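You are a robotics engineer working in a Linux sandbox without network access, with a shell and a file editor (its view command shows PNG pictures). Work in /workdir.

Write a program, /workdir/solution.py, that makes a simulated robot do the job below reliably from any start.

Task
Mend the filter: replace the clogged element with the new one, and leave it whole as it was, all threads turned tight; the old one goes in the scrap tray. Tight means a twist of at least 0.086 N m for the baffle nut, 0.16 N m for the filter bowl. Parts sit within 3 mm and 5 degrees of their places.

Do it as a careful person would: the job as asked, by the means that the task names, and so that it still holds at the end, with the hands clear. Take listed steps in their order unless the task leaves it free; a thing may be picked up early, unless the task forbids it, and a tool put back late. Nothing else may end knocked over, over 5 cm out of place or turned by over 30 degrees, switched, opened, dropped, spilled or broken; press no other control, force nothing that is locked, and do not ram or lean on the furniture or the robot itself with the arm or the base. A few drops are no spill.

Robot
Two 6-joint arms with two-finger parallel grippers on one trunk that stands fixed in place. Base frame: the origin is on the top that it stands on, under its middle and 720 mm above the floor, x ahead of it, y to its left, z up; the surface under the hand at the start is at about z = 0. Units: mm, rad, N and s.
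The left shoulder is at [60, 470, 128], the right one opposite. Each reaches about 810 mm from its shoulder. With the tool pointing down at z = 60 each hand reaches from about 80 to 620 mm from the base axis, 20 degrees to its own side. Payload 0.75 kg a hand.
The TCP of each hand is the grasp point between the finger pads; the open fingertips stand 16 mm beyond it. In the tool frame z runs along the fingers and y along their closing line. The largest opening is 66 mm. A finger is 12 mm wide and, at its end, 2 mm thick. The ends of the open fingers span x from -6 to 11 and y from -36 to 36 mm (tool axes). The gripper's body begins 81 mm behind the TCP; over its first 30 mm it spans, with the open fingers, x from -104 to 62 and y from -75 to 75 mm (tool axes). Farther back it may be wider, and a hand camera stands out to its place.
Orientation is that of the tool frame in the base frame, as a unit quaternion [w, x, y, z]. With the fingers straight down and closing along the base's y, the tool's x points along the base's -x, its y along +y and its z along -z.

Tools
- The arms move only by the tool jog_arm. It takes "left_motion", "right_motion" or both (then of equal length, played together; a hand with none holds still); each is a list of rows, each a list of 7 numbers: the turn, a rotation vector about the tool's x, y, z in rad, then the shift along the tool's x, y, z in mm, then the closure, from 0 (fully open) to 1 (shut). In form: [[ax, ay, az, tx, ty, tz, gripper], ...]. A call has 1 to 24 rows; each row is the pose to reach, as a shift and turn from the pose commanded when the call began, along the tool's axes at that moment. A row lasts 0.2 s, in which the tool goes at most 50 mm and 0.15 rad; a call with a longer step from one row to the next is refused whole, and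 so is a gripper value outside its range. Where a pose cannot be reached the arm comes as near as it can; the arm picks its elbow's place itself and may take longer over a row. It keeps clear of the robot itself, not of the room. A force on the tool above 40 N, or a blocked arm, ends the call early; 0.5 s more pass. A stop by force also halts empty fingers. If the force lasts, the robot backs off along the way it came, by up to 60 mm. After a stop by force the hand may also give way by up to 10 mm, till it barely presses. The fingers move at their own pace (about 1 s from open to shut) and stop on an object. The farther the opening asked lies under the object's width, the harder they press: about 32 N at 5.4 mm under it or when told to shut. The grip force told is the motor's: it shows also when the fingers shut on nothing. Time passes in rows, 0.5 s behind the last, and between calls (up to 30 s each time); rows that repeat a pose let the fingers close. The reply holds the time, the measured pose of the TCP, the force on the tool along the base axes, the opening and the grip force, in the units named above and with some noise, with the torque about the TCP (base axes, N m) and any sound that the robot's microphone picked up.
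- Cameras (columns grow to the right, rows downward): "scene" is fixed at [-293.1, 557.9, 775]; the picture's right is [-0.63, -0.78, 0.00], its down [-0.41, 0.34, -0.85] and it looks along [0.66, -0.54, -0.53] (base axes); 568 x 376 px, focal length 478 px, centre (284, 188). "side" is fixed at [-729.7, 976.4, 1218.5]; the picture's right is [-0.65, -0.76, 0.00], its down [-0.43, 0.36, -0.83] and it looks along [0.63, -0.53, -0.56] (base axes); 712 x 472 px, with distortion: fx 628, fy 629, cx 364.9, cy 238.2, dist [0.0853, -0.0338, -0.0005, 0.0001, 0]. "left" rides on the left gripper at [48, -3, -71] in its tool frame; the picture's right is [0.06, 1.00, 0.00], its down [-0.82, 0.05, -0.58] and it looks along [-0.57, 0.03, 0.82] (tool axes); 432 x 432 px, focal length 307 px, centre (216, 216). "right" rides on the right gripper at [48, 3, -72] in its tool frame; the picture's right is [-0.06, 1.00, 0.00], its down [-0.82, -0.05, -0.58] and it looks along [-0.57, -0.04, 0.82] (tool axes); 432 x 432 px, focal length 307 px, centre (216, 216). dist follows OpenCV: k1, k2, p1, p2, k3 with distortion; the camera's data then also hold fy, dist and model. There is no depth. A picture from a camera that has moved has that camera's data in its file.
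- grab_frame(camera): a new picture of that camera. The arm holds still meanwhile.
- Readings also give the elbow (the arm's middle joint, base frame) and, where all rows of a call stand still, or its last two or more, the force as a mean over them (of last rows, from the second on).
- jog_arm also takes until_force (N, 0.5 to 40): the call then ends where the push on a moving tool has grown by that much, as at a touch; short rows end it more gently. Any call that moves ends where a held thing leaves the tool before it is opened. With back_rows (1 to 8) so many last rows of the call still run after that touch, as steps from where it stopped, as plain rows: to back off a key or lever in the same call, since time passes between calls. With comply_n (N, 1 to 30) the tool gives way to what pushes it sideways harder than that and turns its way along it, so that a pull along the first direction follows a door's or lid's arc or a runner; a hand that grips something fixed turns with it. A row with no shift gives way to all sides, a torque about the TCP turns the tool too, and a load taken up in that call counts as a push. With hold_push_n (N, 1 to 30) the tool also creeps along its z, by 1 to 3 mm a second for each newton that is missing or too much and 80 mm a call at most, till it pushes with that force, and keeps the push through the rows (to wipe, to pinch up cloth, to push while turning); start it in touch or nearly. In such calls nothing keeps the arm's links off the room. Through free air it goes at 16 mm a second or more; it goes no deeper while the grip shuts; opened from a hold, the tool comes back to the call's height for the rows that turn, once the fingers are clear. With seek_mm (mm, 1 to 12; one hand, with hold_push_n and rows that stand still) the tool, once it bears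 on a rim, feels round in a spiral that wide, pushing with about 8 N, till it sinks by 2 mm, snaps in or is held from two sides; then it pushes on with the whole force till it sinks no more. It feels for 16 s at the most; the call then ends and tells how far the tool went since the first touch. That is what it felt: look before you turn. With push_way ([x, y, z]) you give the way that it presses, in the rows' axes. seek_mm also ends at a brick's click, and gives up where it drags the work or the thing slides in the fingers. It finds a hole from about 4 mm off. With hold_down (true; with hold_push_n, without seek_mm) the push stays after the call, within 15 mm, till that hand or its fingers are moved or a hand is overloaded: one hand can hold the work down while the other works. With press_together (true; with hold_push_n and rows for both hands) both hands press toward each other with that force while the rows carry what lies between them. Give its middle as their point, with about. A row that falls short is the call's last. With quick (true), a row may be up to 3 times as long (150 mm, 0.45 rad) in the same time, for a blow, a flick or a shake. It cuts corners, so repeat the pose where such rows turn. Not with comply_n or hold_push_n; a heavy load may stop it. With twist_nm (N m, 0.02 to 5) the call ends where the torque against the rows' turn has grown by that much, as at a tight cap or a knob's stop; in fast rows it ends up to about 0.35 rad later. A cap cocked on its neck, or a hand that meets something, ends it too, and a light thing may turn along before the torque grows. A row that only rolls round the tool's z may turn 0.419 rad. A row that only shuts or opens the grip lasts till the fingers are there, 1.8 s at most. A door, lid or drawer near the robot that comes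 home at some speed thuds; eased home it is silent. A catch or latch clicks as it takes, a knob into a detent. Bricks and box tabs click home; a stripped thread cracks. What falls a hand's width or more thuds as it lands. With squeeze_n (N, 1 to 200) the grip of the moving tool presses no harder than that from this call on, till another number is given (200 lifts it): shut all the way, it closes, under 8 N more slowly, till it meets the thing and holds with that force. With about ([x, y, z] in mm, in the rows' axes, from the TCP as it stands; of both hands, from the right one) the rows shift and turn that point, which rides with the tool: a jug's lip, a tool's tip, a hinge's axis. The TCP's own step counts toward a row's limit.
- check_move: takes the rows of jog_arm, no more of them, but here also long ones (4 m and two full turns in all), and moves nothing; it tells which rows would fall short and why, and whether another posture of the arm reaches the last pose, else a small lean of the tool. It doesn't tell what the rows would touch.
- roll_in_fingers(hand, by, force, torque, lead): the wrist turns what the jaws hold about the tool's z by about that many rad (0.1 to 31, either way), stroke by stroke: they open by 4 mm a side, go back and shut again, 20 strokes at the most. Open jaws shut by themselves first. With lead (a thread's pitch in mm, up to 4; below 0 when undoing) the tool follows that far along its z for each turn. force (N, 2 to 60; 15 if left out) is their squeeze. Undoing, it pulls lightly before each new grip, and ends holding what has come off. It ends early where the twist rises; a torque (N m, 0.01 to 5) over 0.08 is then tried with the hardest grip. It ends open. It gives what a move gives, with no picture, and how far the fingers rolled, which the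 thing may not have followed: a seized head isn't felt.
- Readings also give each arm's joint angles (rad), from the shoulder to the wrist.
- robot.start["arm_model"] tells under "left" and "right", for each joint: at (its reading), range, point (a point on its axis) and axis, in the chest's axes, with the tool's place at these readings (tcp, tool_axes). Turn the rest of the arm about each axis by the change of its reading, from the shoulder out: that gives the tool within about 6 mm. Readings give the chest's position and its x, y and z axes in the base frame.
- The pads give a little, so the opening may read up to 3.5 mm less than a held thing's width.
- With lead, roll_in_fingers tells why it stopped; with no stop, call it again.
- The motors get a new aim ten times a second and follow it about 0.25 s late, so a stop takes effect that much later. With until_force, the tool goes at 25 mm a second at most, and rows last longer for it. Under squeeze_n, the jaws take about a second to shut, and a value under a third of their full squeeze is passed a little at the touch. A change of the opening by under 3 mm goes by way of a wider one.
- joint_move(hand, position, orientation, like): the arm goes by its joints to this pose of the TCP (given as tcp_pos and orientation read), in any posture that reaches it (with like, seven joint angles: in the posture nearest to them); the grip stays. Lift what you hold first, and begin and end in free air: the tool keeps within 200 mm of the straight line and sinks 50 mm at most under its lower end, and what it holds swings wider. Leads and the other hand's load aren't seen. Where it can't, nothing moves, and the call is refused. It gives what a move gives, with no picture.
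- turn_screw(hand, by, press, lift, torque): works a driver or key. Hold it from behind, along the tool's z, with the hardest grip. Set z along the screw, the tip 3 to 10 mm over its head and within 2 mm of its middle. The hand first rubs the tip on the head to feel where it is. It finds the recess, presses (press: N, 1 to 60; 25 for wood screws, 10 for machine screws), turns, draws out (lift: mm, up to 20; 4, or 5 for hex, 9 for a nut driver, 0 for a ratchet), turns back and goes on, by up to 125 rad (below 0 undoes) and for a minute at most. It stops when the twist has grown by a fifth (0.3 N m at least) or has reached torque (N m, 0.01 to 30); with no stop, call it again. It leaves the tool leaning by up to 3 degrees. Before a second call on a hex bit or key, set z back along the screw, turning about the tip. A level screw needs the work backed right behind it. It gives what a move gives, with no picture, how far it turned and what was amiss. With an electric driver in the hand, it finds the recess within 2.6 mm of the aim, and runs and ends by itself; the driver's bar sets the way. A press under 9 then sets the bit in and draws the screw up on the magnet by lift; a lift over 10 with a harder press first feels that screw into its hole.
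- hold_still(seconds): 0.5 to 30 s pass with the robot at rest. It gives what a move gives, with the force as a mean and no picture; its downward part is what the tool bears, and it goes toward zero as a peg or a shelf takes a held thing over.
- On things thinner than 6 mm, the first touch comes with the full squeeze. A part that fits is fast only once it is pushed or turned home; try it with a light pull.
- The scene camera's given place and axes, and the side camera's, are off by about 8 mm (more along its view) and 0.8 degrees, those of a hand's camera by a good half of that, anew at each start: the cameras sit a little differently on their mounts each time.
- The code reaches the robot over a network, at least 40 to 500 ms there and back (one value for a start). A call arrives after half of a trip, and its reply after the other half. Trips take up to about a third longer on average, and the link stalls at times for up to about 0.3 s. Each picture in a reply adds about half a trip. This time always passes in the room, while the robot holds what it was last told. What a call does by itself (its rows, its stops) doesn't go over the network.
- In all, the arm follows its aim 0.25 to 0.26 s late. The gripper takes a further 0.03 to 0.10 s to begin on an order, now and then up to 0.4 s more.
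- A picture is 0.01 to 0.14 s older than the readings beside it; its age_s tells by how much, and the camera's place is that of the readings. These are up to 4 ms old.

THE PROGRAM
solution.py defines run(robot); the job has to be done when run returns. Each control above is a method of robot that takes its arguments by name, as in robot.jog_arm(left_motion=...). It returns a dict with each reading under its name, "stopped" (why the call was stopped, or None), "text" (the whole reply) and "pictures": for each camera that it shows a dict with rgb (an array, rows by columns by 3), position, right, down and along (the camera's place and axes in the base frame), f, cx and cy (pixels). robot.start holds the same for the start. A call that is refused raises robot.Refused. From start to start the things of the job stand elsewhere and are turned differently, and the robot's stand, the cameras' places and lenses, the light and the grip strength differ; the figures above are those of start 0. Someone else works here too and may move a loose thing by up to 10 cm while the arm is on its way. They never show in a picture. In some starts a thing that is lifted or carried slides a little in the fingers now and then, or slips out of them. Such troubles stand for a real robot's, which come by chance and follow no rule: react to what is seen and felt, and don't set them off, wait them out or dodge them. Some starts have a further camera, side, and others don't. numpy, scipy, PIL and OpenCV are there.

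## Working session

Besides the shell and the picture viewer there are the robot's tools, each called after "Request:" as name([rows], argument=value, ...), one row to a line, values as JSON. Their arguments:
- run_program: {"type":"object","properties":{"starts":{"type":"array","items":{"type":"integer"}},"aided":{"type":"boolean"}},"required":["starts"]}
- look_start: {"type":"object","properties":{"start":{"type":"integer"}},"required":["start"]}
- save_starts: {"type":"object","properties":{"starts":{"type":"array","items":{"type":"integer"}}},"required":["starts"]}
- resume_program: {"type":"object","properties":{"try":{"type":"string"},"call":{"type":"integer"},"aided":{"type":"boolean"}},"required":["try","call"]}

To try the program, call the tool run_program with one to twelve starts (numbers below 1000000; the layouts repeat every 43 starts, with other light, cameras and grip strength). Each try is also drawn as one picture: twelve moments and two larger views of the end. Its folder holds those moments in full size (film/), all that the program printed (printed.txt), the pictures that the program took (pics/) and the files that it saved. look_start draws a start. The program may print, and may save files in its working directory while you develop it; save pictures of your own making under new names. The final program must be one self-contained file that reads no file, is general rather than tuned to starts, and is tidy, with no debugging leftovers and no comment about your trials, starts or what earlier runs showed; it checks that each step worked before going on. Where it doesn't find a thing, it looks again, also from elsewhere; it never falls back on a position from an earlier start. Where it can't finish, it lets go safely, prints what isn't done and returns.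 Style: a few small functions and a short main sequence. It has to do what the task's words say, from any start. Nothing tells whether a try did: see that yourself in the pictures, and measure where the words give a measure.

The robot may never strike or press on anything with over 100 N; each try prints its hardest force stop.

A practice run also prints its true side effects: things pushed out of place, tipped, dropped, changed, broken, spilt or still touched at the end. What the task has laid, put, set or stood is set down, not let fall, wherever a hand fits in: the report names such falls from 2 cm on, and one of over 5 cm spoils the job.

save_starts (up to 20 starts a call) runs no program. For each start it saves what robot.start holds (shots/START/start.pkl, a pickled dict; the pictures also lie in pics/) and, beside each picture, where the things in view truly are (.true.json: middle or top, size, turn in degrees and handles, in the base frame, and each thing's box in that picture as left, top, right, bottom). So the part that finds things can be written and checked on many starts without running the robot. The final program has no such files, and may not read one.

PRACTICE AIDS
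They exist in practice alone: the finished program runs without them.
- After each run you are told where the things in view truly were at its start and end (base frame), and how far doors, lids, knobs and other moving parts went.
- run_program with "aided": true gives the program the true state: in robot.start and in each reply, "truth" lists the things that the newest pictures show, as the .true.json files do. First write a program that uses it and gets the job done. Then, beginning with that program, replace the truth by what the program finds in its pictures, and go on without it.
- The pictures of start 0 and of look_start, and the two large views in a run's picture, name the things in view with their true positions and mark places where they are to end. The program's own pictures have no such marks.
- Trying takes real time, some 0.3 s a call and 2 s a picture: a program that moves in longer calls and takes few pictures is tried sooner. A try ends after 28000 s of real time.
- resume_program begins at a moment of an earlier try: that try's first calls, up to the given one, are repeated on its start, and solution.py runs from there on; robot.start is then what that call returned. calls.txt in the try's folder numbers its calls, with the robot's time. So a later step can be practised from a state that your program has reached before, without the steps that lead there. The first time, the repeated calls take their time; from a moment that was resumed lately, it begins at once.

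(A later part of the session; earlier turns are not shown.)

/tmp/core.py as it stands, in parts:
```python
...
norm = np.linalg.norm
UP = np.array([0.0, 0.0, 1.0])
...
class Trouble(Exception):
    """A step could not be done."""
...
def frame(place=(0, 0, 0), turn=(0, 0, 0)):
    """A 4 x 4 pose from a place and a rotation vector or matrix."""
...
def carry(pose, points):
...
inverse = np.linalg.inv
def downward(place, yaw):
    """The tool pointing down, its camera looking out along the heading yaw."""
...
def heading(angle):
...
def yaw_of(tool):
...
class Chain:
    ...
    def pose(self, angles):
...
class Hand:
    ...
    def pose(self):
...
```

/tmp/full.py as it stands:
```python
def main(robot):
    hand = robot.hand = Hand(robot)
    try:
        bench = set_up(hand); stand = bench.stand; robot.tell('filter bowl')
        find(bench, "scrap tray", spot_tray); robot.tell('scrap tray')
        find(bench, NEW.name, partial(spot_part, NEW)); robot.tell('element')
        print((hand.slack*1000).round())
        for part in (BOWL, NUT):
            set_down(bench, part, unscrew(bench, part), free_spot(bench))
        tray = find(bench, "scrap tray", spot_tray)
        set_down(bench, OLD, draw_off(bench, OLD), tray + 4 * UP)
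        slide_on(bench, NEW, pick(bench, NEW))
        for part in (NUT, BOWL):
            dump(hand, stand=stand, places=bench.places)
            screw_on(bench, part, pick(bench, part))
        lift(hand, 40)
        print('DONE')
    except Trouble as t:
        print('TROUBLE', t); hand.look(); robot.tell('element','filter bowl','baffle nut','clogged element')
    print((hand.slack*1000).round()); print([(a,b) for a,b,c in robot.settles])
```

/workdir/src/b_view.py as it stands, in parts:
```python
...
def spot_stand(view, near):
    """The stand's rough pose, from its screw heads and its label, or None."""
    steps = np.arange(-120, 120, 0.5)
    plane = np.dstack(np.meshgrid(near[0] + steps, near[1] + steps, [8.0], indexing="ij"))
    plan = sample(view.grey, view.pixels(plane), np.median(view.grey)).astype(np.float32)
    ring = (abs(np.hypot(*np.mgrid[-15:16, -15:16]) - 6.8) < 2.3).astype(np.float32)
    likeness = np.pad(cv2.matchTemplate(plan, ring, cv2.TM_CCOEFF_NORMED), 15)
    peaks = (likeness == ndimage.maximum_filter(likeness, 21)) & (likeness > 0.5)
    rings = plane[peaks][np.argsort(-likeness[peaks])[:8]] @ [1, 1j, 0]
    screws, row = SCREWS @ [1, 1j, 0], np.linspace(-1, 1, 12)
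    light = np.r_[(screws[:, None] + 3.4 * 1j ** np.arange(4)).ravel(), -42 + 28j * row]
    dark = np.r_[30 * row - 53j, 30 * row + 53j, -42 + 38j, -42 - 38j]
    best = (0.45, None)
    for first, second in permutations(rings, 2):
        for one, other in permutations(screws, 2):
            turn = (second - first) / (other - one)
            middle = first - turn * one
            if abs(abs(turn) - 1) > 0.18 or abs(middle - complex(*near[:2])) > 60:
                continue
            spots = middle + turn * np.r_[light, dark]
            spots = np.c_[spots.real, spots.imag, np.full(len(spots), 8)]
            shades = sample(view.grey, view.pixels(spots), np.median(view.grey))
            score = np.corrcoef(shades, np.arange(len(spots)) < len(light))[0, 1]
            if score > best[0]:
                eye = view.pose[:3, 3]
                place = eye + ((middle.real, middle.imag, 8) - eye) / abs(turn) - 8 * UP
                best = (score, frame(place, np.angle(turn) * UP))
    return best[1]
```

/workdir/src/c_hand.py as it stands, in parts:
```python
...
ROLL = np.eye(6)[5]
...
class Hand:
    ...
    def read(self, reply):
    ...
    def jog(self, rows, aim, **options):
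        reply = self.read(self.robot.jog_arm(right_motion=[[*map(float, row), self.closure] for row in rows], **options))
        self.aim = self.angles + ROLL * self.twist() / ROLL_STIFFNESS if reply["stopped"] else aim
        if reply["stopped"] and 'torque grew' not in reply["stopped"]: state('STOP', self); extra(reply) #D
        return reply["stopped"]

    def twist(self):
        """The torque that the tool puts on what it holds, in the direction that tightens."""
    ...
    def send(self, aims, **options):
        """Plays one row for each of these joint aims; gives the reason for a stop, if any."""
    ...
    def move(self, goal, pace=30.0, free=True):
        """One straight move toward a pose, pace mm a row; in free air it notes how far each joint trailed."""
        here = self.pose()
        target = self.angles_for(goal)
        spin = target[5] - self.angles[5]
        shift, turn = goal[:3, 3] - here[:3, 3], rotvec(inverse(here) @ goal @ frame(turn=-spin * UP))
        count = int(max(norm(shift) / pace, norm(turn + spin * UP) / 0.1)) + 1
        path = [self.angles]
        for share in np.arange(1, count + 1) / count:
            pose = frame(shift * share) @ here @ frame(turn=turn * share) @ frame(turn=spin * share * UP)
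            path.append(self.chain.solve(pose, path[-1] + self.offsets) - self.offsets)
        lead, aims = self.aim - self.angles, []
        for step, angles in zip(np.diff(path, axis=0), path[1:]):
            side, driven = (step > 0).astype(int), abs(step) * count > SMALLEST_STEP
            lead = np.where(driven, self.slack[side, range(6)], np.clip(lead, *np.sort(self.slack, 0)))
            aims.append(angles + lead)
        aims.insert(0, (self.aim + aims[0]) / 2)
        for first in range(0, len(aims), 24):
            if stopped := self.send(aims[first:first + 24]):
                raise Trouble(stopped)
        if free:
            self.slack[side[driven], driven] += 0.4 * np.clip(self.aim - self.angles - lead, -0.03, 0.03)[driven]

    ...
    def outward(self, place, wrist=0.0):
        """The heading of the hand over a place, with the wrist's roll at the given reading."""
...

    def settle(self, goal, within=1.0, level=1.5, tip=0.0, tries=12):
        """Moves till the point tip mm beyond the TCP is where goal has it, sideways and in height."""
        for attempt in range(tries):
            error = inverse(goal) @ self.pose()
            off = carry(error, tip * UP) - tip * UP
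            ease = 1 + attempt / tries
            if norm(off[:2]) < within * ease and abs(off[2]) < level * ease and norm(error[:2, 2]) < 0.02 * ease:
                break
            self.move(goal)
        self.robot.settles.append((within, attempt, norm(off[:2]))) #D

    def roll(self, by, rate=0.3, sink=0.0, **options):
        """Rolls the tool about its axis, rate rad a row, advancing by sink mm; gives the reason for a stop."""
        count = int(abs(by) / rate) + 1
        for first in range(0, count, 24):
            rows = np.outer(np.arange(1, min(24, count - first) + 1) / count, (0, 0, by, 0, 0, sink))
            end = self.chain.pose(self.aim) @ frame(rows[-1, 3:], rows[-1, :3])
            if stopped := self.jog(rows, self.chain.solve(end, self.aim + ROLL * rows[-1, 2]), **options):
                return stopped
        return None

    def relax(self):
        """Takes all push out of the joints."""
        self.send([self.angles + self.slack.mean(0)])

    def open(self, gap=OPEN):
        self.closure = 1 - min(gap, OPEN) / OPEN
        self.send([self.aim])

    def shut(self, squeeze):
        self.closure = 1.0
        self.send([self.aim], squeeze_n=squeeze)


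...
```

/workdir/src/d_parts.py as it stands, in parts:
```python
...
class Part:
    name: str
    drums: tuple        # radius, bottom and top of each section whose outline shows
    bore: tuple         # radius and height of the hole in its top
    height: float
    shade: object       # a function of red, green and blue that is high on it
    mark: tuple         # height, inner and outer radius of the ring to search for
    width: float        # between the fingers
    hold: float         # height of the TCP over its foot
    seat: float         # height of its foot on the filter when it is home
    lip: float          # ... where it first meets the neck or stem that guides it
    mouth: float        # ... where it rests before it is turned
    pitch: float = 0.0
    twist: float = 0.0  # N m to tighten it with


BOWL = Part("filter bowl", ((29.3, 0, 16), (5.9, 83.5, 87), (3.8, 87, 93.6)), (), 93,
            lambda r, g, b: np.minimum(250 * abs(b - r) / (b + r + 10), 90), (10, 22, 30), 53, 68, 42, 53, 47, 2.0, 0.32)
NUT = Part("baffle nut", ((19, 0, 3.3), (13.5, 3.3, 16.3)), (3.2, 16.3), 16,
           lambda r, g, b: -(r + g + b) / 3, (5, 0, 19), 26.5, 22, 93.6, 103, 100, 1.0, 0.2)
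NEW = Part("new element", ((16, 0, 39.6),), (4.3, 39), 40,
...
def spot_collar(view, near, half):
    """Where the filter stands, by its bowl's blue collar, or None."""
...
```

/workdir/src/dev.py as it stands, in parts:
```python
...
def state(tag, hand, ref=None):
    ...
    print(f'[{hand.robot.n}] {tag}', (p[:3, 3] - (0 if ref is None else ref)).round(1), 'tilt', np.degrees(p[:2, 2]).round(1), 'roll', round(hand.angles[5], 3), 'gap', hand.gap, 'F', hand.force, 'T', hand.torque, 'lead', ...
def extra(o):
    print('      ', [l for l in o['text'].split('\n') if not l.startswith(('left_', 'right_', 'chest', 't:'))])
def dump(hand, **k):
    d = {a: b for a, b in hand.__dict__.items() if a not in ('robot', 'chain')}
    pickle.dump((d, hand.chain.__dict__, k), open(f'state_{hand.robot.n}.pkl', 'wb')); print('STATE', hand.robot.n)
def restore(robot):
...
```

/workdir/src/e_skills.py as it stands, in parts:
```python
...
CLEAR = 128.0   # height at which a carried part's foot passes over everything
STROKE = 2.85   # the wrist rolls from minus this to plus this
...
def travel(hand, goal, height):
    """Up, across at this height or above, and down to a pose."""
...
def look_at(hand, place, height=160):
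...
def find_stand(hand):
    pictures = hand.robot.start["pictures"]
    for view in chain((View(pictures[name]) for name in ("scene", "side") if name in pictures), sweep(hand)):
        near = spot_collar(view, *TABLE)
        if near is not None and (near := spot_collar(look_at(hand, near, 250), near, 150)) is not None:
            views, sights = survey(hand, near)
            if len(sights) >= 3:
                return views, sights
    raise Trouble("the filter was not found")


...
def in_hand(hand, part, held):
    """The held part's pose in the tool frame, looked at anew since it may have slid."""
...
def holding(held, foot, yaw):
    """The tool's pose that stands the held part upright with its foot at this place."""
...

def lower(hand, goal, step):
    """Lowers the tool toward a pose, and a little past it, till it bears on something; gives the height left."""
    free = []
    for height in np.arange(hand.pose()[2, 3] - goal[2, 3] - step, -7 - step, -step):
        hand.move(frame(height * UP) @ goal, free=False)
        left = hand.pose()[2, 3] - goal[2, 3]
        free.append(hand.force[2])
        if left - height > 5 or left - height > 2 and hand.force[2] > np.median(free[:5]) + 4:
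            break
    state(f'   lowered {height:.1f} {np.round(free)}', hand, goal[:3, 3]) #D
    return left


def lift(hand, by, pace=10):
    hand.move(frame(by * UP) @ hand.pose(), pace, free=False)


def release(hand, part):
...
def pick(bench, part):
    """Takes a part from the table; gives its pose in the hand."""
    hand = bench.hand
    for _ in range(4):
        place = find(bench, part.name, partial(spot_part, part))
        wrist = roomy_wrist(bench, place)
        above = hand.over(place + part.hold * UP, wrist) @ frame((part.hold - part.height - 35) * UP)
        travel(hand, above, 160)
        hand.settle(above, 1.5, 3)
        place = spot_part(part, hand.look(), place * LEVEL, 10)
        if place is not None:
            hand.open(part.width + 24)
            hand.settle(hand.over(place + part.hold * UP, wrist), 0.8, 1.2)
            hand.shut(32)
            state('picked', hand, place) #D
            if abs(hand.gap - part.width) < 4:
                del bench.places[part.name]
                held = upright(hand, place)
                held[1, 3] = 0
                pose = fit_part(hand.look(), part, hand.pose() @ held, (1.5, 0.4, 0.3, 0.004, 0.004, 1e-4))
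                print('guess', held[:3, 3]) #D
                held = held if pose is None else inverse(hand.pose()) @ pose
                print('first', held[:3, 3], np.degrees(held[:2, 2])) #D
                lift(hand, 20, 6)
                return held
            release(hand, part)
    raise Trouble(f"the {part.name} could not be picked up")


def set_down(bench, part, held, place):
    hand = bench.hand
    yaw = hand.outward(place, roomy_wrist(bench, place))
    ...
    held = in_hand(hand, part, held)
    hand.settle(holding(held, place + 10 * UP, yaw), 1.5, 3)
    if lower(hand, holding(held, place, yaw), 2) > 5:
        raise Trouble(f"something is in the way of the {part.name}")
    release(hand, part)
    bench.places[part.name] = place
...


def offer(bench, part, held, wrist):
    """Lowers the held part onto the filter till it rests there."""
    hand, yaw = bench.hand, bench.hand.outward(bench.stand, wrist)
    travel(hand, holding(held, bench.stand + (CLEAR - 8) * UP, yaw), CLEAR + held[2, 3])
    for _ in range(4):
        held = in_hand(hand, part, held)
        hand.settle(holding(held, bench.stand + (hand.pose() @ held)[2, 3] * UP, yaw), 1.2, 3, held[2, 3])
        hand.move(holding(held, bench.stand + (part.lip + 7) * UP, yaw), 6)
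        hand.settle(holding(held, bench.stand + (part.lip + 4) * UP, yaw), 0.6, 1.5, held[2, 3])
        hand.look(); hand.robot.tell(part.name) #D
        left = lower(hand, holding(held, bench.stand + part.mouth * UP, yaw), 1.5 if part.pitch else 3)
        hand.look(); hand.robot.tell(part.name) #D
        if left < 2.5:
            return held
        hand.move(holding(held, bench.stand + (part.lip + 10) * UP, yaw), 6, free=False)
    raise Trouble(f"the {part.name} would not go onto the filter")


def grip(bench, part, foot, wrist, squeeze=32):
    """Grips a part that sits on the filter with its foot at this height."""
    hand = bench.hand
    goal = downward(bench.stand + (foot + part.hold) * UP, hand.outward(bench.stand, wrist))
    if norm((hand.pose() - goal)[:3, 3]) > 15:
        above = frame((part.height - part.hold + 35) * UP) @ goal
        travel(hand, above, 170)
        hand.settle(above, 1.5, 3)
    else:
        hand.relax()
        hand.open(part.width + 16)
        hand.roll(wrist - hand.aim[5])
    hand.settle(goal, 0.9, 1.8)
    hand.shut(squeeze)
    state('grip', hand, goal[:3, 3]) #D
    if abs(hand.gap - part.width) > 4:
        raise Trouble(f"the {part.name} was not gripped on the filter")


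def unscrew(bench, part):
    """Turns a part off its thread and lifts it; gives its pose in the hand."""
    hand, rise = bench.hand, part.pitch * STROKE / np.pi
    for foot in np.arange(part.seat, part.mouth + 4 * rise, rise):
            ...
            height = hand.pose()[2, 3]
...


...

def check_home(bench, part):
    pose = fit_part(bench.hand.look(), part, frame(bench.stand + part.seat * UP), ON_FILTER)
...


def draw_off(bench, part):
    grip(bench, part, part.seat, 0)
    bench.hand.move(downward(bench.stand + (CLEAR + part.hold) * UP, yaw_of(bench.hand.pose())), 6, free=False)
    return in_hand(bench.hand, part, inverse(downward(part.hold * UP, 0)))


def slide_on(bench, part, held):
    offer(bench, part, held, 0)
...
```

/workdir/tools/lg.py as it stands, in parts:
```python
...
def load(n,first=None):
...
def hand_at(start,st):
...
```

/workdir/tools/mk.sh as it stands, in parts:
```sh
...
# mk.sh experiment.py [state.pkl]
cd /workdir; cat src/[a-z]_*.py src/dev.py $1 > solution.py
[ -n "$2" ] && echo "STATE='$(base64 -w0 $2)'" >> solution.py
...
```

View /workdir/v/m.png

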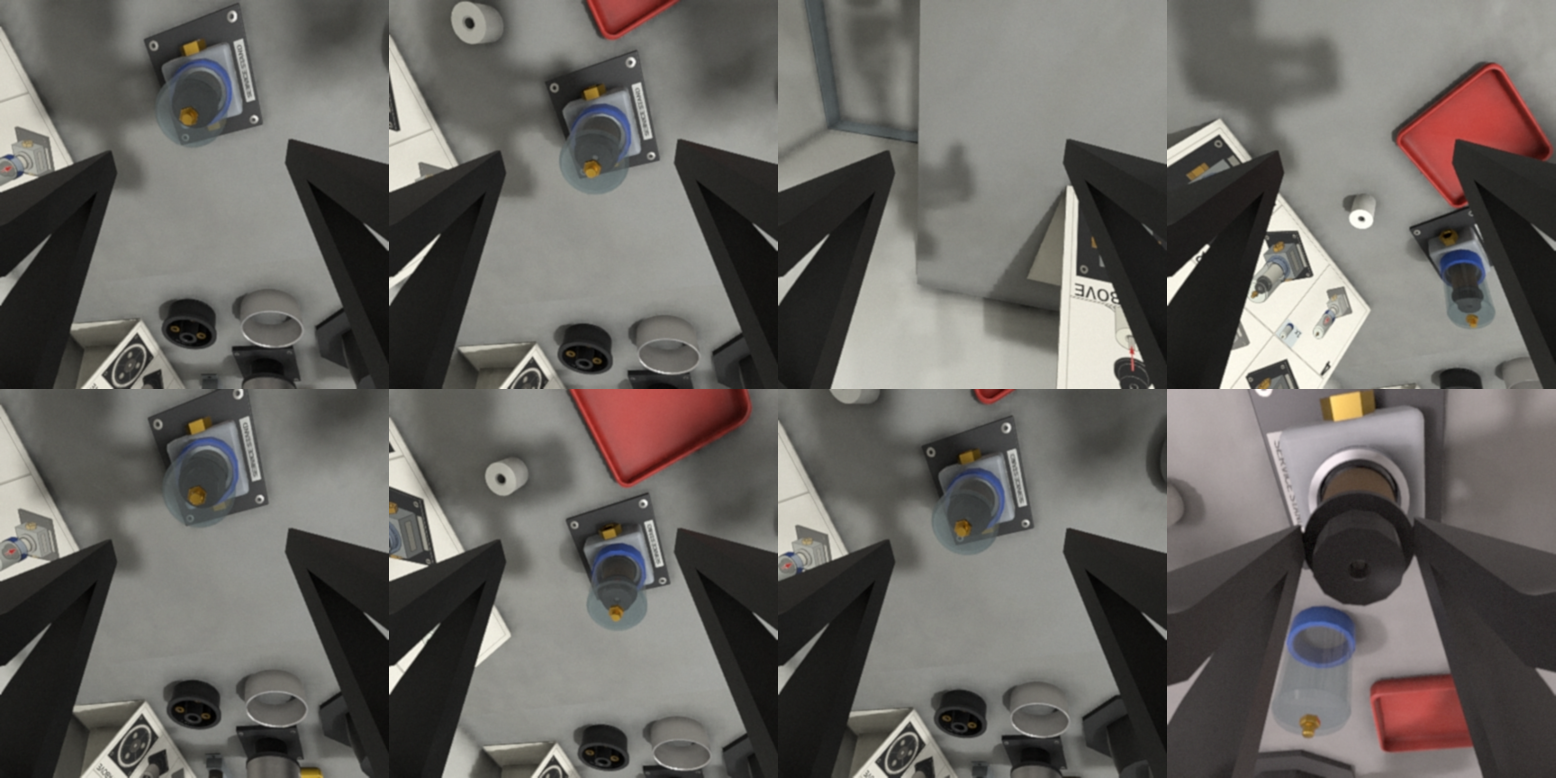

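```bash
cd /workdir && cat > /tmp/a.py <<'E'
import sys,time; sys.path.insert(0,'/workdir/tools')
from lg import *
np.set_printoptions(formatter={'float':lambda x:f'{x:6.1f}'})
n=(int(sys.argv[1]),int(sys.argv[2])); s,log=load(n); ch=hand_at(s,log[0][4]).chain
for (k,name,a,o,st),(_,_,_,_,s2) in zip(log,log[1:]):
    if name=='jog_arm' and int(sys.argv[3])<=k<=int(sys.argv[4]):
        print(k,f"{len(a['right_motion']):2d}",'daim',(s2['aim']-st['aim'])[:5]*1e3,'dq',(s2['angles']-st['angles'])[:5]*1e3,'lead',(s2['aim']-s2['angles'])[:5]*1e3,ch.pose(s2['angles']+s2['offsets'])[:3,3],'sl',s2['slack'][:,[1,2,4]].T.ravel()*1e3)
E
python3 /tmp/a.py 16 1 380 445
```

```text
380  5 daim [   0.0  -58.9  -49.3   -0.4   63.5] dq [  -1.2  -20.2  -38.5    4.0   61.2] lead [  -1.3  -23.4  -13.1    7.0    7.2] [ 172.0  -38.0   86.7] sl [ -19.5   14.7  -18.5    3.4   -1.6   11.2]
381  9 daim [   0.0  -61.1 -273.6   -0.2  337.2] dq [  -0.5  -61.0 -277.2   -2.4  339.1] lead [  -0.7  -23.5   -9.5    9.2    5.3] [ 172.9  -37.2  195.7] sl [ -21.1   14.7  -14.9    3.4   -1.6    8.9]
382 24 daim [-270.0   47.9  -17.1  -16.1   -8.2] dq [-266.9    8.6  -15.1   -8.0   -2.9] lead [  -3.8   15.7  -11.4    1.1   -0.0] [ 286.3  -79.7  196.4] sl [ -21.1   14.7  -14.9    3.4   -1.6    8.9]
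383  3 daim [ -33.9   10.2  -15.0   -1.1    2.8] dq [ -33.4    9.9  -11.2   -0.7   -1.4] lead [  -4.4   16.0  -15.2    0.8    4.2] [ 301.0  -84.9  195.3] sl [ -21.1   15.2  -15.0    3.4   -1.6    7.0]
384  2 daim [  -0.3    0.7   44.2   -1.8  -36.6] dq [  -1.3    1.2   27.9    0.1  -29.1] lead [  -3.3   15.5    1.1   -1.0   -3.4] [ 301.6  -85.0  186.4] sl [ -21.1   15.2  -15.0    2.4   -2.3    7.0]
385  2 daim [   0.0    0.0    0.0    0.0    0.0] dq [   0.6    2.9   -2.8   -2.0    3.9] lead [  -3.9   12.7    3.9    0.9   -7.3] [ 301.8  -85.1  185.9] sl [ -21.1   15.2  -15.0    2.4   -2.3    7.0]
387  2 daim [   7.0  -44.4   14.4   -5.2  -16.3] dq [   4.3   -3.7   11.6   -4.7  -18.0] lead [  -1.2  -28.1    6.8    0.4   -5.5] [ 301.4  -83.7  184.1] sl [ -23.9   15.2  -15.0    4.2   -3.6    7.0]
388 11 daim [  -4.4   60.4  157.7   -0.9 -181.3] dq [  -5.3   19.4  162.4   -1.0 -183.1] lead [  -0.3   12.9    2.1    0.5   -3.7] [ 302.9  -86.1  127.1] sl [ -23.9   14.3  -15.0    3.3   -3.6    7.0]
389  2 daim [   3.7   -0.1    6.0   -0.3   -9.1] dq [   2.3    3.2    1.3    0.2   -4.6] lead [   1.0    9.7    6.8    0.0   -8.3] [ 302.3  -85.0  125.3] sl [ -23.9   14.3  -15.0    4.7   -5.5    7.0]
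390  2 daim [   0.0    0.0    0.0    0.0    0.0] dq [   0.0    0.1    0.2    0.0   -0.3] lead [   1.0    9.6    6.6    0.0   -8.0] [ 302.3  -85.0  125.2] sl [ -23.9   14.3  -15.0    4.7   -5.5    7.0]
392  2 daim [   0.4   -1.8    6.1   -0.0   -8.1] dq [  -1.6   -1.6    5.0   -1.2  -15.0] lead [   3.1    9.4    7.7    1.2   -1.1] [ 304.0  -84.1  124.5] sl [ -23.9   14.3  -15.0    4.7   -5.5    7.0]
393  2 daim [  -0.0    1.0    3.3    0.3   -0.1] dq [   0.8   -1.6    2.8   -1.2   -2.8] lead [   2.3   12.1    8.3    2.7    1.6] [ 303.8  -84.2  124.5] sl [ -23.9   14.3  -15.0    4.7   -5.5    7.0]
394  2 daim [  -0.0    6.0    3.3    1.5   -8.9] dq [  -0.9   -0.2    0.8    1.6   -1.8] lead [   3.2   18.3   10.9    2.6   -5.5] [ 304.0  -84.1  124.3] sl [ -23.9   14.3  -15.0    4.7   -5.5    7.0]
395  2 daim [  -0.0    1.2    3.3   -0.1   -4.5] dq [   0.1    0.7   -0.4   -1.1   -1.9] lead [   3.1   18.8   14.5    3.6   -8.1] [ 304.4  -83.8  124.1] sl [ -23.9   14.3  -15.0    4.7   -5.5    7.0]
396  2 daim [  -0.0    1.2    3.3    1.0   -4.5] dq [  -0.2   -1.2    3.8   -0.5   -9.8] lead [   3.3   21.3   14.0    5.0   -2.8] [ 305.0  -83.1  123.7] sl [ -23.9   14.3  -15.0    4.7   -5.5    7.0]
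397  2 daim [   0.0    0.0    0.0    0.0    0.0] dq [   0.0    0.0    0.0    0.0    0.0] lead [   3.3   21.3   14.0    5.0   -2.8] [ 305.0  -83.1  123.7] sl [ -23.9   14.3  -15.0    4.7   -5.5    7.0]
399  3 daim [   0.0  -48.8  -51.5    7.6   54.8] dq [   1.8   -6.7  -23.7    7.7   41.4] lead [   1.5  -20.8  -13.8    4.9   10.6] [ 302.0  -83.6  133.6] sl [ -23.9   14.3  -15.0    4.7   -5.5    7.0]
400  2 daim [   0.0    0.0    0.0    0.0    0.0] dq [   0.8   -0.8   -0.5   -1.3   -0.4] lead [   0.7  -20.0  -13.2    6.2   11.0] [ 302.0  -83.4  134.1] sl [ -23.9   14.3  -15.0    4.7   -5.5    7.0]
402  2 daim [  10.8  -41.8   77.1  -34.2  -85.2] dq [   7.6  -32.5   52.7  -25.9  -67.1] lead [   3.9  -29.2   11.2   -2.2   -7.1] [ 303.0  -84.5  133.7] sl [ -26.0   14.3  -15.0    7.3   -6.2    7.0]
403  2 daim [   1.4   -2.1    2.6   -1.2   -0.7] dq [   2.6   -7.6   10.7   -1.0   -7.8] lead [   2.8  -23.7    3.1   -2.4   -0.0] [ 301.5  -85.1  134.0] sl [ -25.1   14.3  -15.0    5.6   -3.7    7.0]
404  2 daim [   0.4   43.1    6.9   -1.0   -8.9] dq [   2.3    5.5    7.7   -2.4   -6.8] lead [   0.9   13.8    2.2   -1.0   -2.1] [ 300.6  -85.3  129.2] sl [ -25.1   14.1  -15.0    4.3   -3.1    7.0]
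405  2 daim [  -4.5    1.8    5.4    0.1   -8.4] dq [  -1.6    4.9    1.4    0.0   -3.2] lead [  -2.1   10.7    6.3   -0.9   -7.3] [ 301.4  -85.5  126.6] sl [ -25.1   14.1  -15.0    5.1   -4.8    7.0]
406  2 daim [   0.3  -38.9    0.8    0.1   -1.7] dq [  -1.8   -2.4    8.9   -0.6  -10.7] lead [  -0.1  -25.8   -1.8   -0.2    1.7] [ 302.0  -86.2  125.1] sl [ -25.4   14.1  -15.0    2.3   -2.2    7.0]
407  2 daim [   3.7   -0.3  -20.1    0.7   11.7] dq [   2.7   -7.3  -11.2    0.5    9.9] lead [   1.0  -18.8  -10.7   -0.1    3.5] [ 301.4  -84.6  131.7] sl [ -25.4   14.1  -13.3    2.3   -2.2    5.6]
408  2 daim [  -3.9   39.5   17.3    0.1   -9.2] dq [  -0.1    1.4    0.2   -2.2   -7.7] lead [  -2.8   19.3    6.4    2.3    2.0] [ 302.6  -83.6  131.2] sl [ -25.4   16.2  -13.3    4.0   -0.5    5.6]
409  2 daim [  -0.2    2.1    1.7   11.1    7.8] dq [  -4.3    0.8   -1.3    7.3    2.9] lead [   1.3   20.5    9.3    6.0    6.8] [ 302.9  -84.1  131.1] sl [ -25.4   17.9  -13.3    6.1   -0.5    6.1]
410  2 daim [   3.9    1.7    2.2  -12.1    0.5] dq [   0.2   -0.4    1.0   -0.2   -0.6] lead [   5.0   22.7   10.5   -5.9    7.9] [ 302.8  -84.2  131.0] sl [ -25.4   19.8  -13.3    7.9   -0.5    6.8]
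411  2 daim [   1.4    1.9    1.8   -1.9    0.7] dq [   4.1   -1.9    2.9   -7.8   -1.0] lead [   2.3   26.5    9.4   -0.0    9.6] [ 302.2  -84.5  131.0] sl [ -25.4   22.5  -13.3    8.5   -0.5    7.9]
412  2 daim [  -0.5    2.7    0.6   12.1    1.1] dq [  -1.3    1.9   -2.8    2.8    4.5] lead [   3.1   27.3   12.8    9.2    6.3] [ 302.2  -84.7  130.9] sl [ -25.4   24.4  -13.3   10.2   -0.5    7.3]
413  2 daim [   0.3    1.9    1.7    0.1   -8.4] dq [  -1.0   -1.0    3.0    2.4   -5.6] lead [   4.4   30.2   11.6    6.9    3.5] [ 302.3  -84.4  130.6] sl [ -25.4   26.7  -13.3   10.7    1.1    7.3]
414  2 daim [   0.7    2.3    0.5  -10.9    7.8] dq [   0.3   -0.7    1.4   -1.5   -2.5] lead [   4.8   33.3   10.7   -2.5   13.8] [ 302.5  -84.3  130.5] sl [ -25.4   29.3  -13.3   10.7    1.1    9.9]
415  2 daim [   0.6    2.6   -0.1   -0.3    2.6] dq [   1.8    0.8   -1.2   -3.8    2.4] lead [   3.6   35.0   11.9    1.0   14.0] [ 302.4  -84.4  130.5] sl [ -25.4   31.6  -13.3   10.7    1.1   11.5]
416  2 daim [  -0.3    2.3    0.0   11.2    1.6] dq [   2.6   14.6    1.9   -0.4    2.0] lead [   0.6   22.8   10.0   12.7   13.6] [ 301.0  -84.6  123.3] sl [ -25.4   28.1  -13.3   10.4    1.1   12.3]
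417  2 daim [   0.0    0.0    0.0    0.0    0.0] dq [  -0.4    1.2   -1.8    1.3    2.1] lead [   1.1   21.5   11.9   11.4   11.5] [ 301.0  -84.5  123.2] sl [ -25.4   28.1  -13.3   10.4    1.1   12.3]
419  2 daim [  -6.0  -52.3   12.3    1.2  -27.7] dq [  -2.4   -8.5   12.9    3.9  -16.2] lead [  -2.5  -22.3   11.3    8.7   -0.0] [ 301.1  -84.9  123.4] sl [ -25.4   28.1  -13.3   10.4    1.1   12.3]
420  2 daim [  -0.0   54.7    3.2  -12.7   -4.5] dq [   0.6    0.9   -0.0   -0.2   -1.0] lead [  -3.2   31.5   14.6   -3.8   -3.5] [ 301.0  -84.6  123.0] sl [ -25.4   28.1  -13.3   10.4    1.1   12.3]
421  2 daim [   0.0    0.0    0.0    0.0    0.0] dq [  -0.0    0.0    0.0   -0.0   -0.0] lead [  -3.2   31.5   14.6   -3.8   -3.5] [ 301.0  -84.6  123.0] sl [ -25.4   28.1  -13.3   10.4    1.1   12.3]
423  3 daim [   0.0  -63.9  -53.2    0.5   51.3] dq [  -1.0  -17.7  -15.8    0.2   34.8] lead [  -2.2  -14.8  -22.8   -3.5   13.0] [ 300.0  -87.2  135.3] sl [ -25.4   28.1  -13.3   10.4    1.1   12.3]
424  2 daim [   0.0    0.0    0.0    0.0    0.0] dq [  -0.0   -1.2   -2.4    0.2    0.8] lead [  -2.2  -13.5  -20.4   -3.7   12.1] [ 300.2  -86.8  136.6] sl [ -25.4   28.1  -13.3   10.4    1.1   12.3]
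426  2 daim [  13.1  -18.5   41.7  -14.1  -29.0] dq [   6.2  -12.3   22.1  -12.9  -15.8] lead [   4.8  -19.6   -0.8   -4.9   -1.1] [ 298.5  -88.9  135.7] sl [ -23.1   28.1  -13.3    6.0    0.2   12.3]
427  2 daim [   0.4   53.4  -23.7   -1.1   -0.9] dq [   5.7   17.7  -10.4  -11.1   -4.6] lead [  -0.5   16.1  -14.1    5.1    2.7] [ 300.1  -85.3  131.1] sl [ -23.1   23.3  -13.6    6.0    1.2   12.3]
428  2 daim [  -6.7  -51.2   -0.3   13.7   12.1] dq [  -5.0  -15.2   -4.6   17.8   12.4] lead [  -2.2  -19.9   -9.9    1.1    2.4] [ 298.4  -86.0  139.0] sl [ -21.8   23.3  -13.6    6.0    1.2    8.4]
429  2 daim [   0.2   46.4   19.6  -10.4  -11.1] dq [  -0.9    8.1   11.9   -5.8   -8.1] lead [  -1.1   18.3   -2.2   -3.6   -0.6] [ 298.9  -88.0  131.9] sl [ -21.8   21.3  -13.6    2.7    0.5    8.4]
430  2 daim [   4.5  -45.1  -19.6   -1.5   -0.7] dq [   4.7  -12.3   -0.1   -6.0   -7.0] lead [  -1.3  -14.4  -21.7    1.0    5.6] [ 298.7  -86.3  137.6] sl [ -18.8   21.3  -16.8    2.7    2.5    8.4]
431  2 daim [  -4.7   42.8   -4.2    8.1    9.2] dq [  -4.9   15.5  -17.9    9.9   10.9] lead [  -1.0   12.9   -7.9   -0.7    4.0] [ 300.4  -84.2  135.9] sl [ -18.8   17.9  -13.3    2.7    2.5    6.6]
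432  2 daim [   3.2  -37.9   26.5   -7.3  -15.0] dq [   0.2   -2.9   17.2   -6.2   -9.4] lead [   2.0  -22.2    1.4   -1.8   -1.6] [ 300.0  -87.1  132.1] sl [ -20.2   17.9  -13.3    2.2    0.9    6.6]
433  2 daim [   0.5   -1.3  -15.9   -0.6   -1.7] dq [   2.8   -3.2   -1.4   -4.3   -0.2] lead [  -0.3  -20.3  -13.1    1.9   -3.0] [ 299.8  -86.5  134.0] sl [ -20.2   17.9  -13.2    2.2   -0.7    6.6]
434  2 daim [  -3.2   -0.1    0.1    4.7   -1.6] dq [  -3.3   -1.9   -2.7    5.8   -4.4] lead [  -0.1  -18.4  -10.3    0.8   -0.2] [ 300.9  -85.4  135.8] sl [ -20.2   17.9  -13.2    2.2   -0.5    6.6]
435  2 daim [   2.5    1.8   15.3   -4.7    0.5] dq [   0.6   -1.2    6.6   -3.2   -2.9] lead [   1.8  -15.4   -1.6   -0.8    3.2] [ 300.6  -86.5  134.4] sl [ -20.2   17.9  -13.2    0.7   -0.5    6.6]
436  2 daim [   0.0    0.0    0.0    0.0    0.0] dq [   0.1   -0.5    0.7   -0.0   -0.2] lead [   1.7  -15.0   -2.2   -0.7    3.4] [ 300.5  -86.6  134.4] sl [ -20.2   17.9  -13.2    0.7   -0.5    6.6]
438  2 daim [   0.4   37.3  -12.6    0.2   -0.1] dq [   0.8    5.3   -2.8   -1.7   -1.3] lead [   1.4   17.1  -12.0    1.1    4.6] [ 301.0  -85.7  132.9] sl [ -20.2   17.9  -13.2    0.7   -0.5    6.6]
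439  2 daim [  -0.0    0.3   17.3    3.2   -8.5] dq [   0.1    4.6   -1.3    0.1   -3.3] lead [   1.3   12.8    6.6    4.2   -0.6] [ 301.5  -84.8  131.3] sl [ -20.2   17.9  -13.2    0.7   -0.5    6.6]
440  2 daim [  -0.0  -36.1    3.4   -0.1   -4.6] dq [   0.1   -1.4    3.7    2.7    0.9] lead [   1.1  -22.0    6.3    1.4   -6.1] [ 300.4  -85.5  130.7] sl [ -20.2   17.9  -13.2    0.7   -0.5    6.6]
441  2 daim [  -0.0    1.2    3.4   -1.3   -4.6] dq [   0.4   -1.1    7.1    0.1   -6.1] lead [   0.7  -19.7    2.6    0.0   -4.5] [ 299.8  -86.0  129.1] sl [ -20.2   17.9  -13.2    0.7   -0.5    6.6]
442  2 daim [  -0.4    1.8    3.3   -1.4   -4.5] dq [  -0.3   -3.9   11.3    0.9  -13.1] lead [   0.6  -14.1   -5.4   -2.2    4.0] [ 299.5  -86.3  127.6] sl [ -20.2   17.9  -13.2    0.7   -0.5    6.6]
443  2 daim [  -0.1   38.9  -10.6   -1.0   -0.1] dq [   0.9    8.5   -5.3   -1.9    0.9] lead [  -0.5   16.4  -10.6   -1.3    3.0] [ 300.1  -85.2  125.4] sl [ -20.2   17.9  -13.2    0.7   -0.5    6.6]
444  2 daim [  -1.7   -0.3   17.2   -0.1   -9.0] dq [   0.3    0.9    4.3   -1.6   -7.1] lead [  -2.5   15.2    2.3    0.2    1.1] [ 300.4  -85.1  123.9] sl [ -20.2   17.9  -13.2    0.7   -0.5    6.6]
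445  2 daim [  -0.0    0.1    3.3    1.0   -4.5] dq [   0.5   -0.8    1.5   -1.2   -2.1] lead [  -3.0   16.0    4.0    2.4   -1.4] [ 300.4  -85.1  123.8] sl [ -20.2   17.9  -13.2    0.7   -0.5    6.6]
```

```bash
cd /workdir && python3 - <<'E'
s=open('src/b_view.py').read()
s=s.replace("steps = np.arange(-120, 120, 0.5)","steps = np.arange(-160, 160, 0.5)").replace("complex(*near[:2])) > 60","complex(*near[:2])) > 100")
open('src/b_view.py','w').write(s)

s=open('src/c_hand.py').read()
a=s.index('    def settle'); b=s.index('    def roll')
s=s[:a]+'''    def settle(self, goal, within, level, tip=np.zeros(3)):
        """Moves till a point of the tool is where goal has it: within so many mm sideways, and level in height."""
        slack = self.slack.copy()
        for ease in np.linspace(1, 2, 12):
            off = carry(self.pose(), tip) - carry(goal, tip)
            lean = norm((self.pose() - goal)[:3, 2])
            if max(norm(off[:2]) / within, abs(off[2]) / level, lean / 0.025) < ease:
                self.robot.settles.append(round((ease - 1) * 11)) #D
                return
            self.move(goal, 8)
        self.robot.settles.append(99) #D
        self.slack = slack

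'''+s[b:]
s=s.replace('''        aims.insert(0, (self.aim + aims[0]) / 2)
''','''        aims = [(self.aim + aims[0]) / 2, *aims, aims[-1]]
''')
s=s.replace('''        """Takes all push out of the joints."""
        self.send([self.angles + self.slack.mean(0)])''','''        """Takes all push out of the arm, but leaves the twist."""
        self.send([np.where(ROLL, self.aim, self.angles + self.slack.mean(0))])''')
s=s.replace('''        if reply["stopped"] and 'torque grew' not in reply["stopped"]: state('STOP', self); extra(reply) #D
''','''        if reply["stopped"] and 'torque grew' not in reply["stopped"]: state('STOP', self) #D
        extra(reply) #D
''')
open('src/c_hand.py','w').write(s)

s=open('src/dev.py').read()
a=s.index('def extra'); b=s.index('def dump')
s=s[:a]+'''def extra(o):
    L = [l for l in o['text'].split('\\n') if l and not l.startswith(('left_', 'right_', 'chest', 't:', 'right joints allow')) and 'torque grew' not in l]
    if L: print('      EXTRA', o['t'], L)
'''+s[b:]
open('src/dev.py','w').write(s)

s=open('src/d_parts.py').read()
s=s.replace("42, 53, 47, 2.0, 0.32","42, 53, 46, 2.0, 0.16").replace("26.5, 22, 93.6, 103, 100, 1.0, 0.2","26.5, 22.5, 93.6, 103, 100, 1.0, 0.086").replace("# N m to tighten it with","# N m at which it counts as tight")
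open('src/d_parts.py','w').write(s)

s=open('src/e_skills.py').read()
s=s.replace(''' and (near := spot_collar(look_at(hand, near, 250), near, 150)) is not None:''',':')
a=s.index('def lower'); b=s.index('def lift')
s=s[:a]+'''def lower(hand, goal, step):
    """Lowers the tool toward a pose, and a little past it, till it bears on something."""
    free = [] #D
    for height in np.arange(hand.pose()[2, 3] - goal[2, 3] - step, -8 - step, -step):
        hand.move(frame(height * UP) @ goal, free=False)
        lag = hand.pose()[2, 3] - goal[2, 3] - height
        free.append(f'{lag:.0f}/{hand.force[2]:.0f}') #D
        if lag > 5.5 or hand.force[2] > (8 if lag > 2.5 else 24):
            break
    state(f'   lowered {height:.1f} {" ".join(free)}', hand, goal[:3, 3]) #D


'''+s[b:]
s=s.replace('''    if lower(hand, holding(held, place, yaw), 2) > 5:
''','''    lower(hand, holding(held, place, yaw), 2)
    if (hand.pose() @ in_hand(hand, part, held))[2, 3] > place[2] + 6:
''').replace("place + 10 * UP, yaw), 1.5, 3)","place + 13 * UP, yaw), 2, 3)")
a=s.index('def offer'); b=s.index('def unscrew')
s=s[:a]+'''def offer(bench, part, held, wrist):
    """Lowers the held part onto the filter till it rests there; gives its pose in the hand."""
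    hand, yaw = bench.hand, bench.hand.outward(bench.stand, wrist)
    travel(hand, holding(held, bench.stand + (CLEAR - 4) * UP, yaw), CLEAR + held[2, 3])
    for attempt in range(10):
        aim = bench.stand + 0.6 * np.sqrt(attempt) * heading(2.4 * attempt)
        held = in_hand(hand, part, held)
        hand.settle(holding(held, aim + (hand.pose() @ held)[2, 3] * UP, yaw), 1.5, 4, held[:3, 3])
        hand.settle(holding(held, aim + (part.lip + 8) * UP, yaw), 0.9, 2.5, held[:3, 3])
        held = in_hand(hand, part, held)
        lower(hand, holding(held, aim + part.mouth * UP, yaw), 1.5 if part.pitch else 2.5)
        held = in_hand(hand, part, held)
        if (hand.pose() @ held)[2, 3] < part.mouth + min(0.7 * (part.lip - part.mouth), 4.5):
            return held
        hand.move(holding(held, aim + (part.lip + 10) * UP, yaw), 6, free=False)
    raise Trouble(f"the {part.name} would not go onto the filter")


def grip(bench, part, foot, wrist):
    """Grips, or grips anew, a part that sits on the filter with its foot at this height."""
    hand = bench.hand
    goal = downward(bench.stand + (foot + part.hold) * UP, hand.outward(bench.stand, wrist))
    if not hand.closure == 1:
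        above = frame((part.height - part.hold + 35) * UP) @ goal
        travel(hand, above, 170)
        hand.settle(above, 1.5, 3)
    for shift in (0, 2, -2):
        hand.relax()
        hand.open(part.width + 18)
        hand.roll(wrist - hand.aim[5])
        hand.settle(frame(shift * UP) @ goal, 0.9, 1.5)
        hand.shut()
        state('grip', hand, goal[:3, 3]) #D
        if abs(hand.gap - part.width) < 3:
            return
    raise Trouble(f"the {part.name} could not be gripped on the filter")


def comes_along(hand):
    """Pulls lightly; tells whether the hand rose."""
    start = hand.pose()
    for height in (4, 7, 9):
        hand.move(frame(height * UP) @ start, 3, free=False)
        rise = hand.pose()[2, 3] - start[2, 3]
        state('pull', hand, start[:3, 3]) #D
        if rise > 4 or height - rise > 5:
            break
    return rise > 4


'''+s[b:]
a=s.index('def unscrew'); b=s.index('def check_home')
s=s[:a]+'''def lift_off(bench, part):
    """Lifts the gripped part clear of the filter; gives its pose in the hand."""
    hand = bench.hand
    hand.move(downward(bench.stand + (CLEAR + part.hold) * UP, yaw_of(hand.pose())), 8, free=False)
    return in_hand(hand, part, inverse(downward(part.hold * UP, 0)))


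def unscrew(bench, part):
    """Turns a part off its thread and lifts it; gives its pose in the hand."""
    hand, rise = bench.hand, part.pitch * STROKE / np.pi
    for foot in np.arange(part.seat, part.mouth + 4 * rise, rise):
        grip(bench, part, min(foot, part.mouth), STROKE)
        hand.roll(-2 * STROKE, sink=-rise)
        if foot + rise > part.mouth - 0.2 and comes_along(hand):
            return lift_off(bench, part)
    raise Trouble(f"the {part.name} did not come off")


def tighten(hand, torque):
    """Twists on in small steps; tells whether the torque was reached."""
    twists = [0, 0]
    while np.median(twists[-3:]) < torque and len(twists) < 30 and hand.aim[5] < STROKE + 0.15:
        hand.roll(0.012)
        twists.append(hand.twist())
    print('twists', round(torque, 2), np.array(twists)) #D
    return np.median(twists[-3:]) >= torque


def stroke(hand, part):
    """Turns the gripped part down its thread as far as the wrist goes; tells whether it stiffened on the way."""
    return hand.roll(STROKE - hand.aim[5], 0.08, part.pitch * STROKE / np.pi, twist_nm=1.2 * part.twist)


def start_thread(bench, part, held):
    """Sets the held part on its thread and gives it a first turn; begins anew where it jams or doesn't catch."""
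    hand = bench.hand
    for _ in range(5):
        held = offer(bench, part, held, -STROKE)
        if norm(held[:2, 2]) > 0.06 or norm(held[:3, 3] - part.hold * UP) > 4:
            grip(bench, part, part.mouth, -STROKE)
            held = inverse(downward(part.hold * UP, 0))
            lower(hand, hand.pose(), 1.5)
        jammed = stroke(hand, part)
        state('first stroke', hand, bench.stand) #D
        if jammed:
            hand.roll(-STROKE - 0.15 - hand.aim[5])
        if not comes_along(hand):
            return
    raise Trouble(f"the thread of the {part.name} did not catch")


def screw_on(bench, part, held):
    hand, sink = bench.hand, part.pitch * STROKE / np.pi
    start_thread(bench, part, held)
    drag = [0.05]
    for foot in np.arange(part.mouth - sink, part.seat - 5 * sink, -sink):
        grip(bench, part, max(foot, part.seat), -STROKE)
        if not stroke(hand, part):
            drag.append(hand.twist())
        elif state('stopped', hand, bench.stand): pass #D
        elif tighten(hand, min(np.median(drag), 0.15) + 2 * part.twist):
            release(hand, part)
            return check_home(bench, part)
    raise Trouble(f"the {part.name} did not come tight")


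'''+s[b:]
a=s.index('def draw_off'); b=s.index('def slide_on')
s=s[:a]+'''def draw_off(bench, part):
    grip(bench, part, part.seat, 0)
    return lift_off(bench, part)


'''+s[b:]
s=s.replace("hand.shut(32)","hand.shut()")
open('src/e_skills.py','w').write(s)
s=open('src/c_hand.py').read()
s=s.replace("def shut(self, squeeze):","def shut(self):").replace("self.send([self.aim], squeeze_n=squeeze)","self.send([self.aim])")
open('src/c_hand.py','w').write(s)
s=open('/tmp/full.py').read()
s=s.replace("print([(a,b) for a,b,c in robot.settles])","print(robot.settles)")
open('/tmp/full.py','w').write(s)
E
cat > tools/s.sh <<'E'
#!/bin/bash
# s.sh runnumber [context]
cd /workdir; for d in runs/$(printf %03d $1)_*; do echo "== $d"; grep -v '^ *$' $d/printed.txt > /tmp/pp.txt; grep -E 'EXTRA|STOP|DONE|AGAIN' /tmp/pp.txt | cut -c1-230 | head -${3:-8}; grep -E -B${2:-4} 'TROUBLE|Error' /tmp/pp.txt | cut -c1-200; done
E
chmod +x tools/s.sh; cp /tmp/full.py tools/full.py; tools/mk.sh /tmp/full.py
```

```text
(no output)
```

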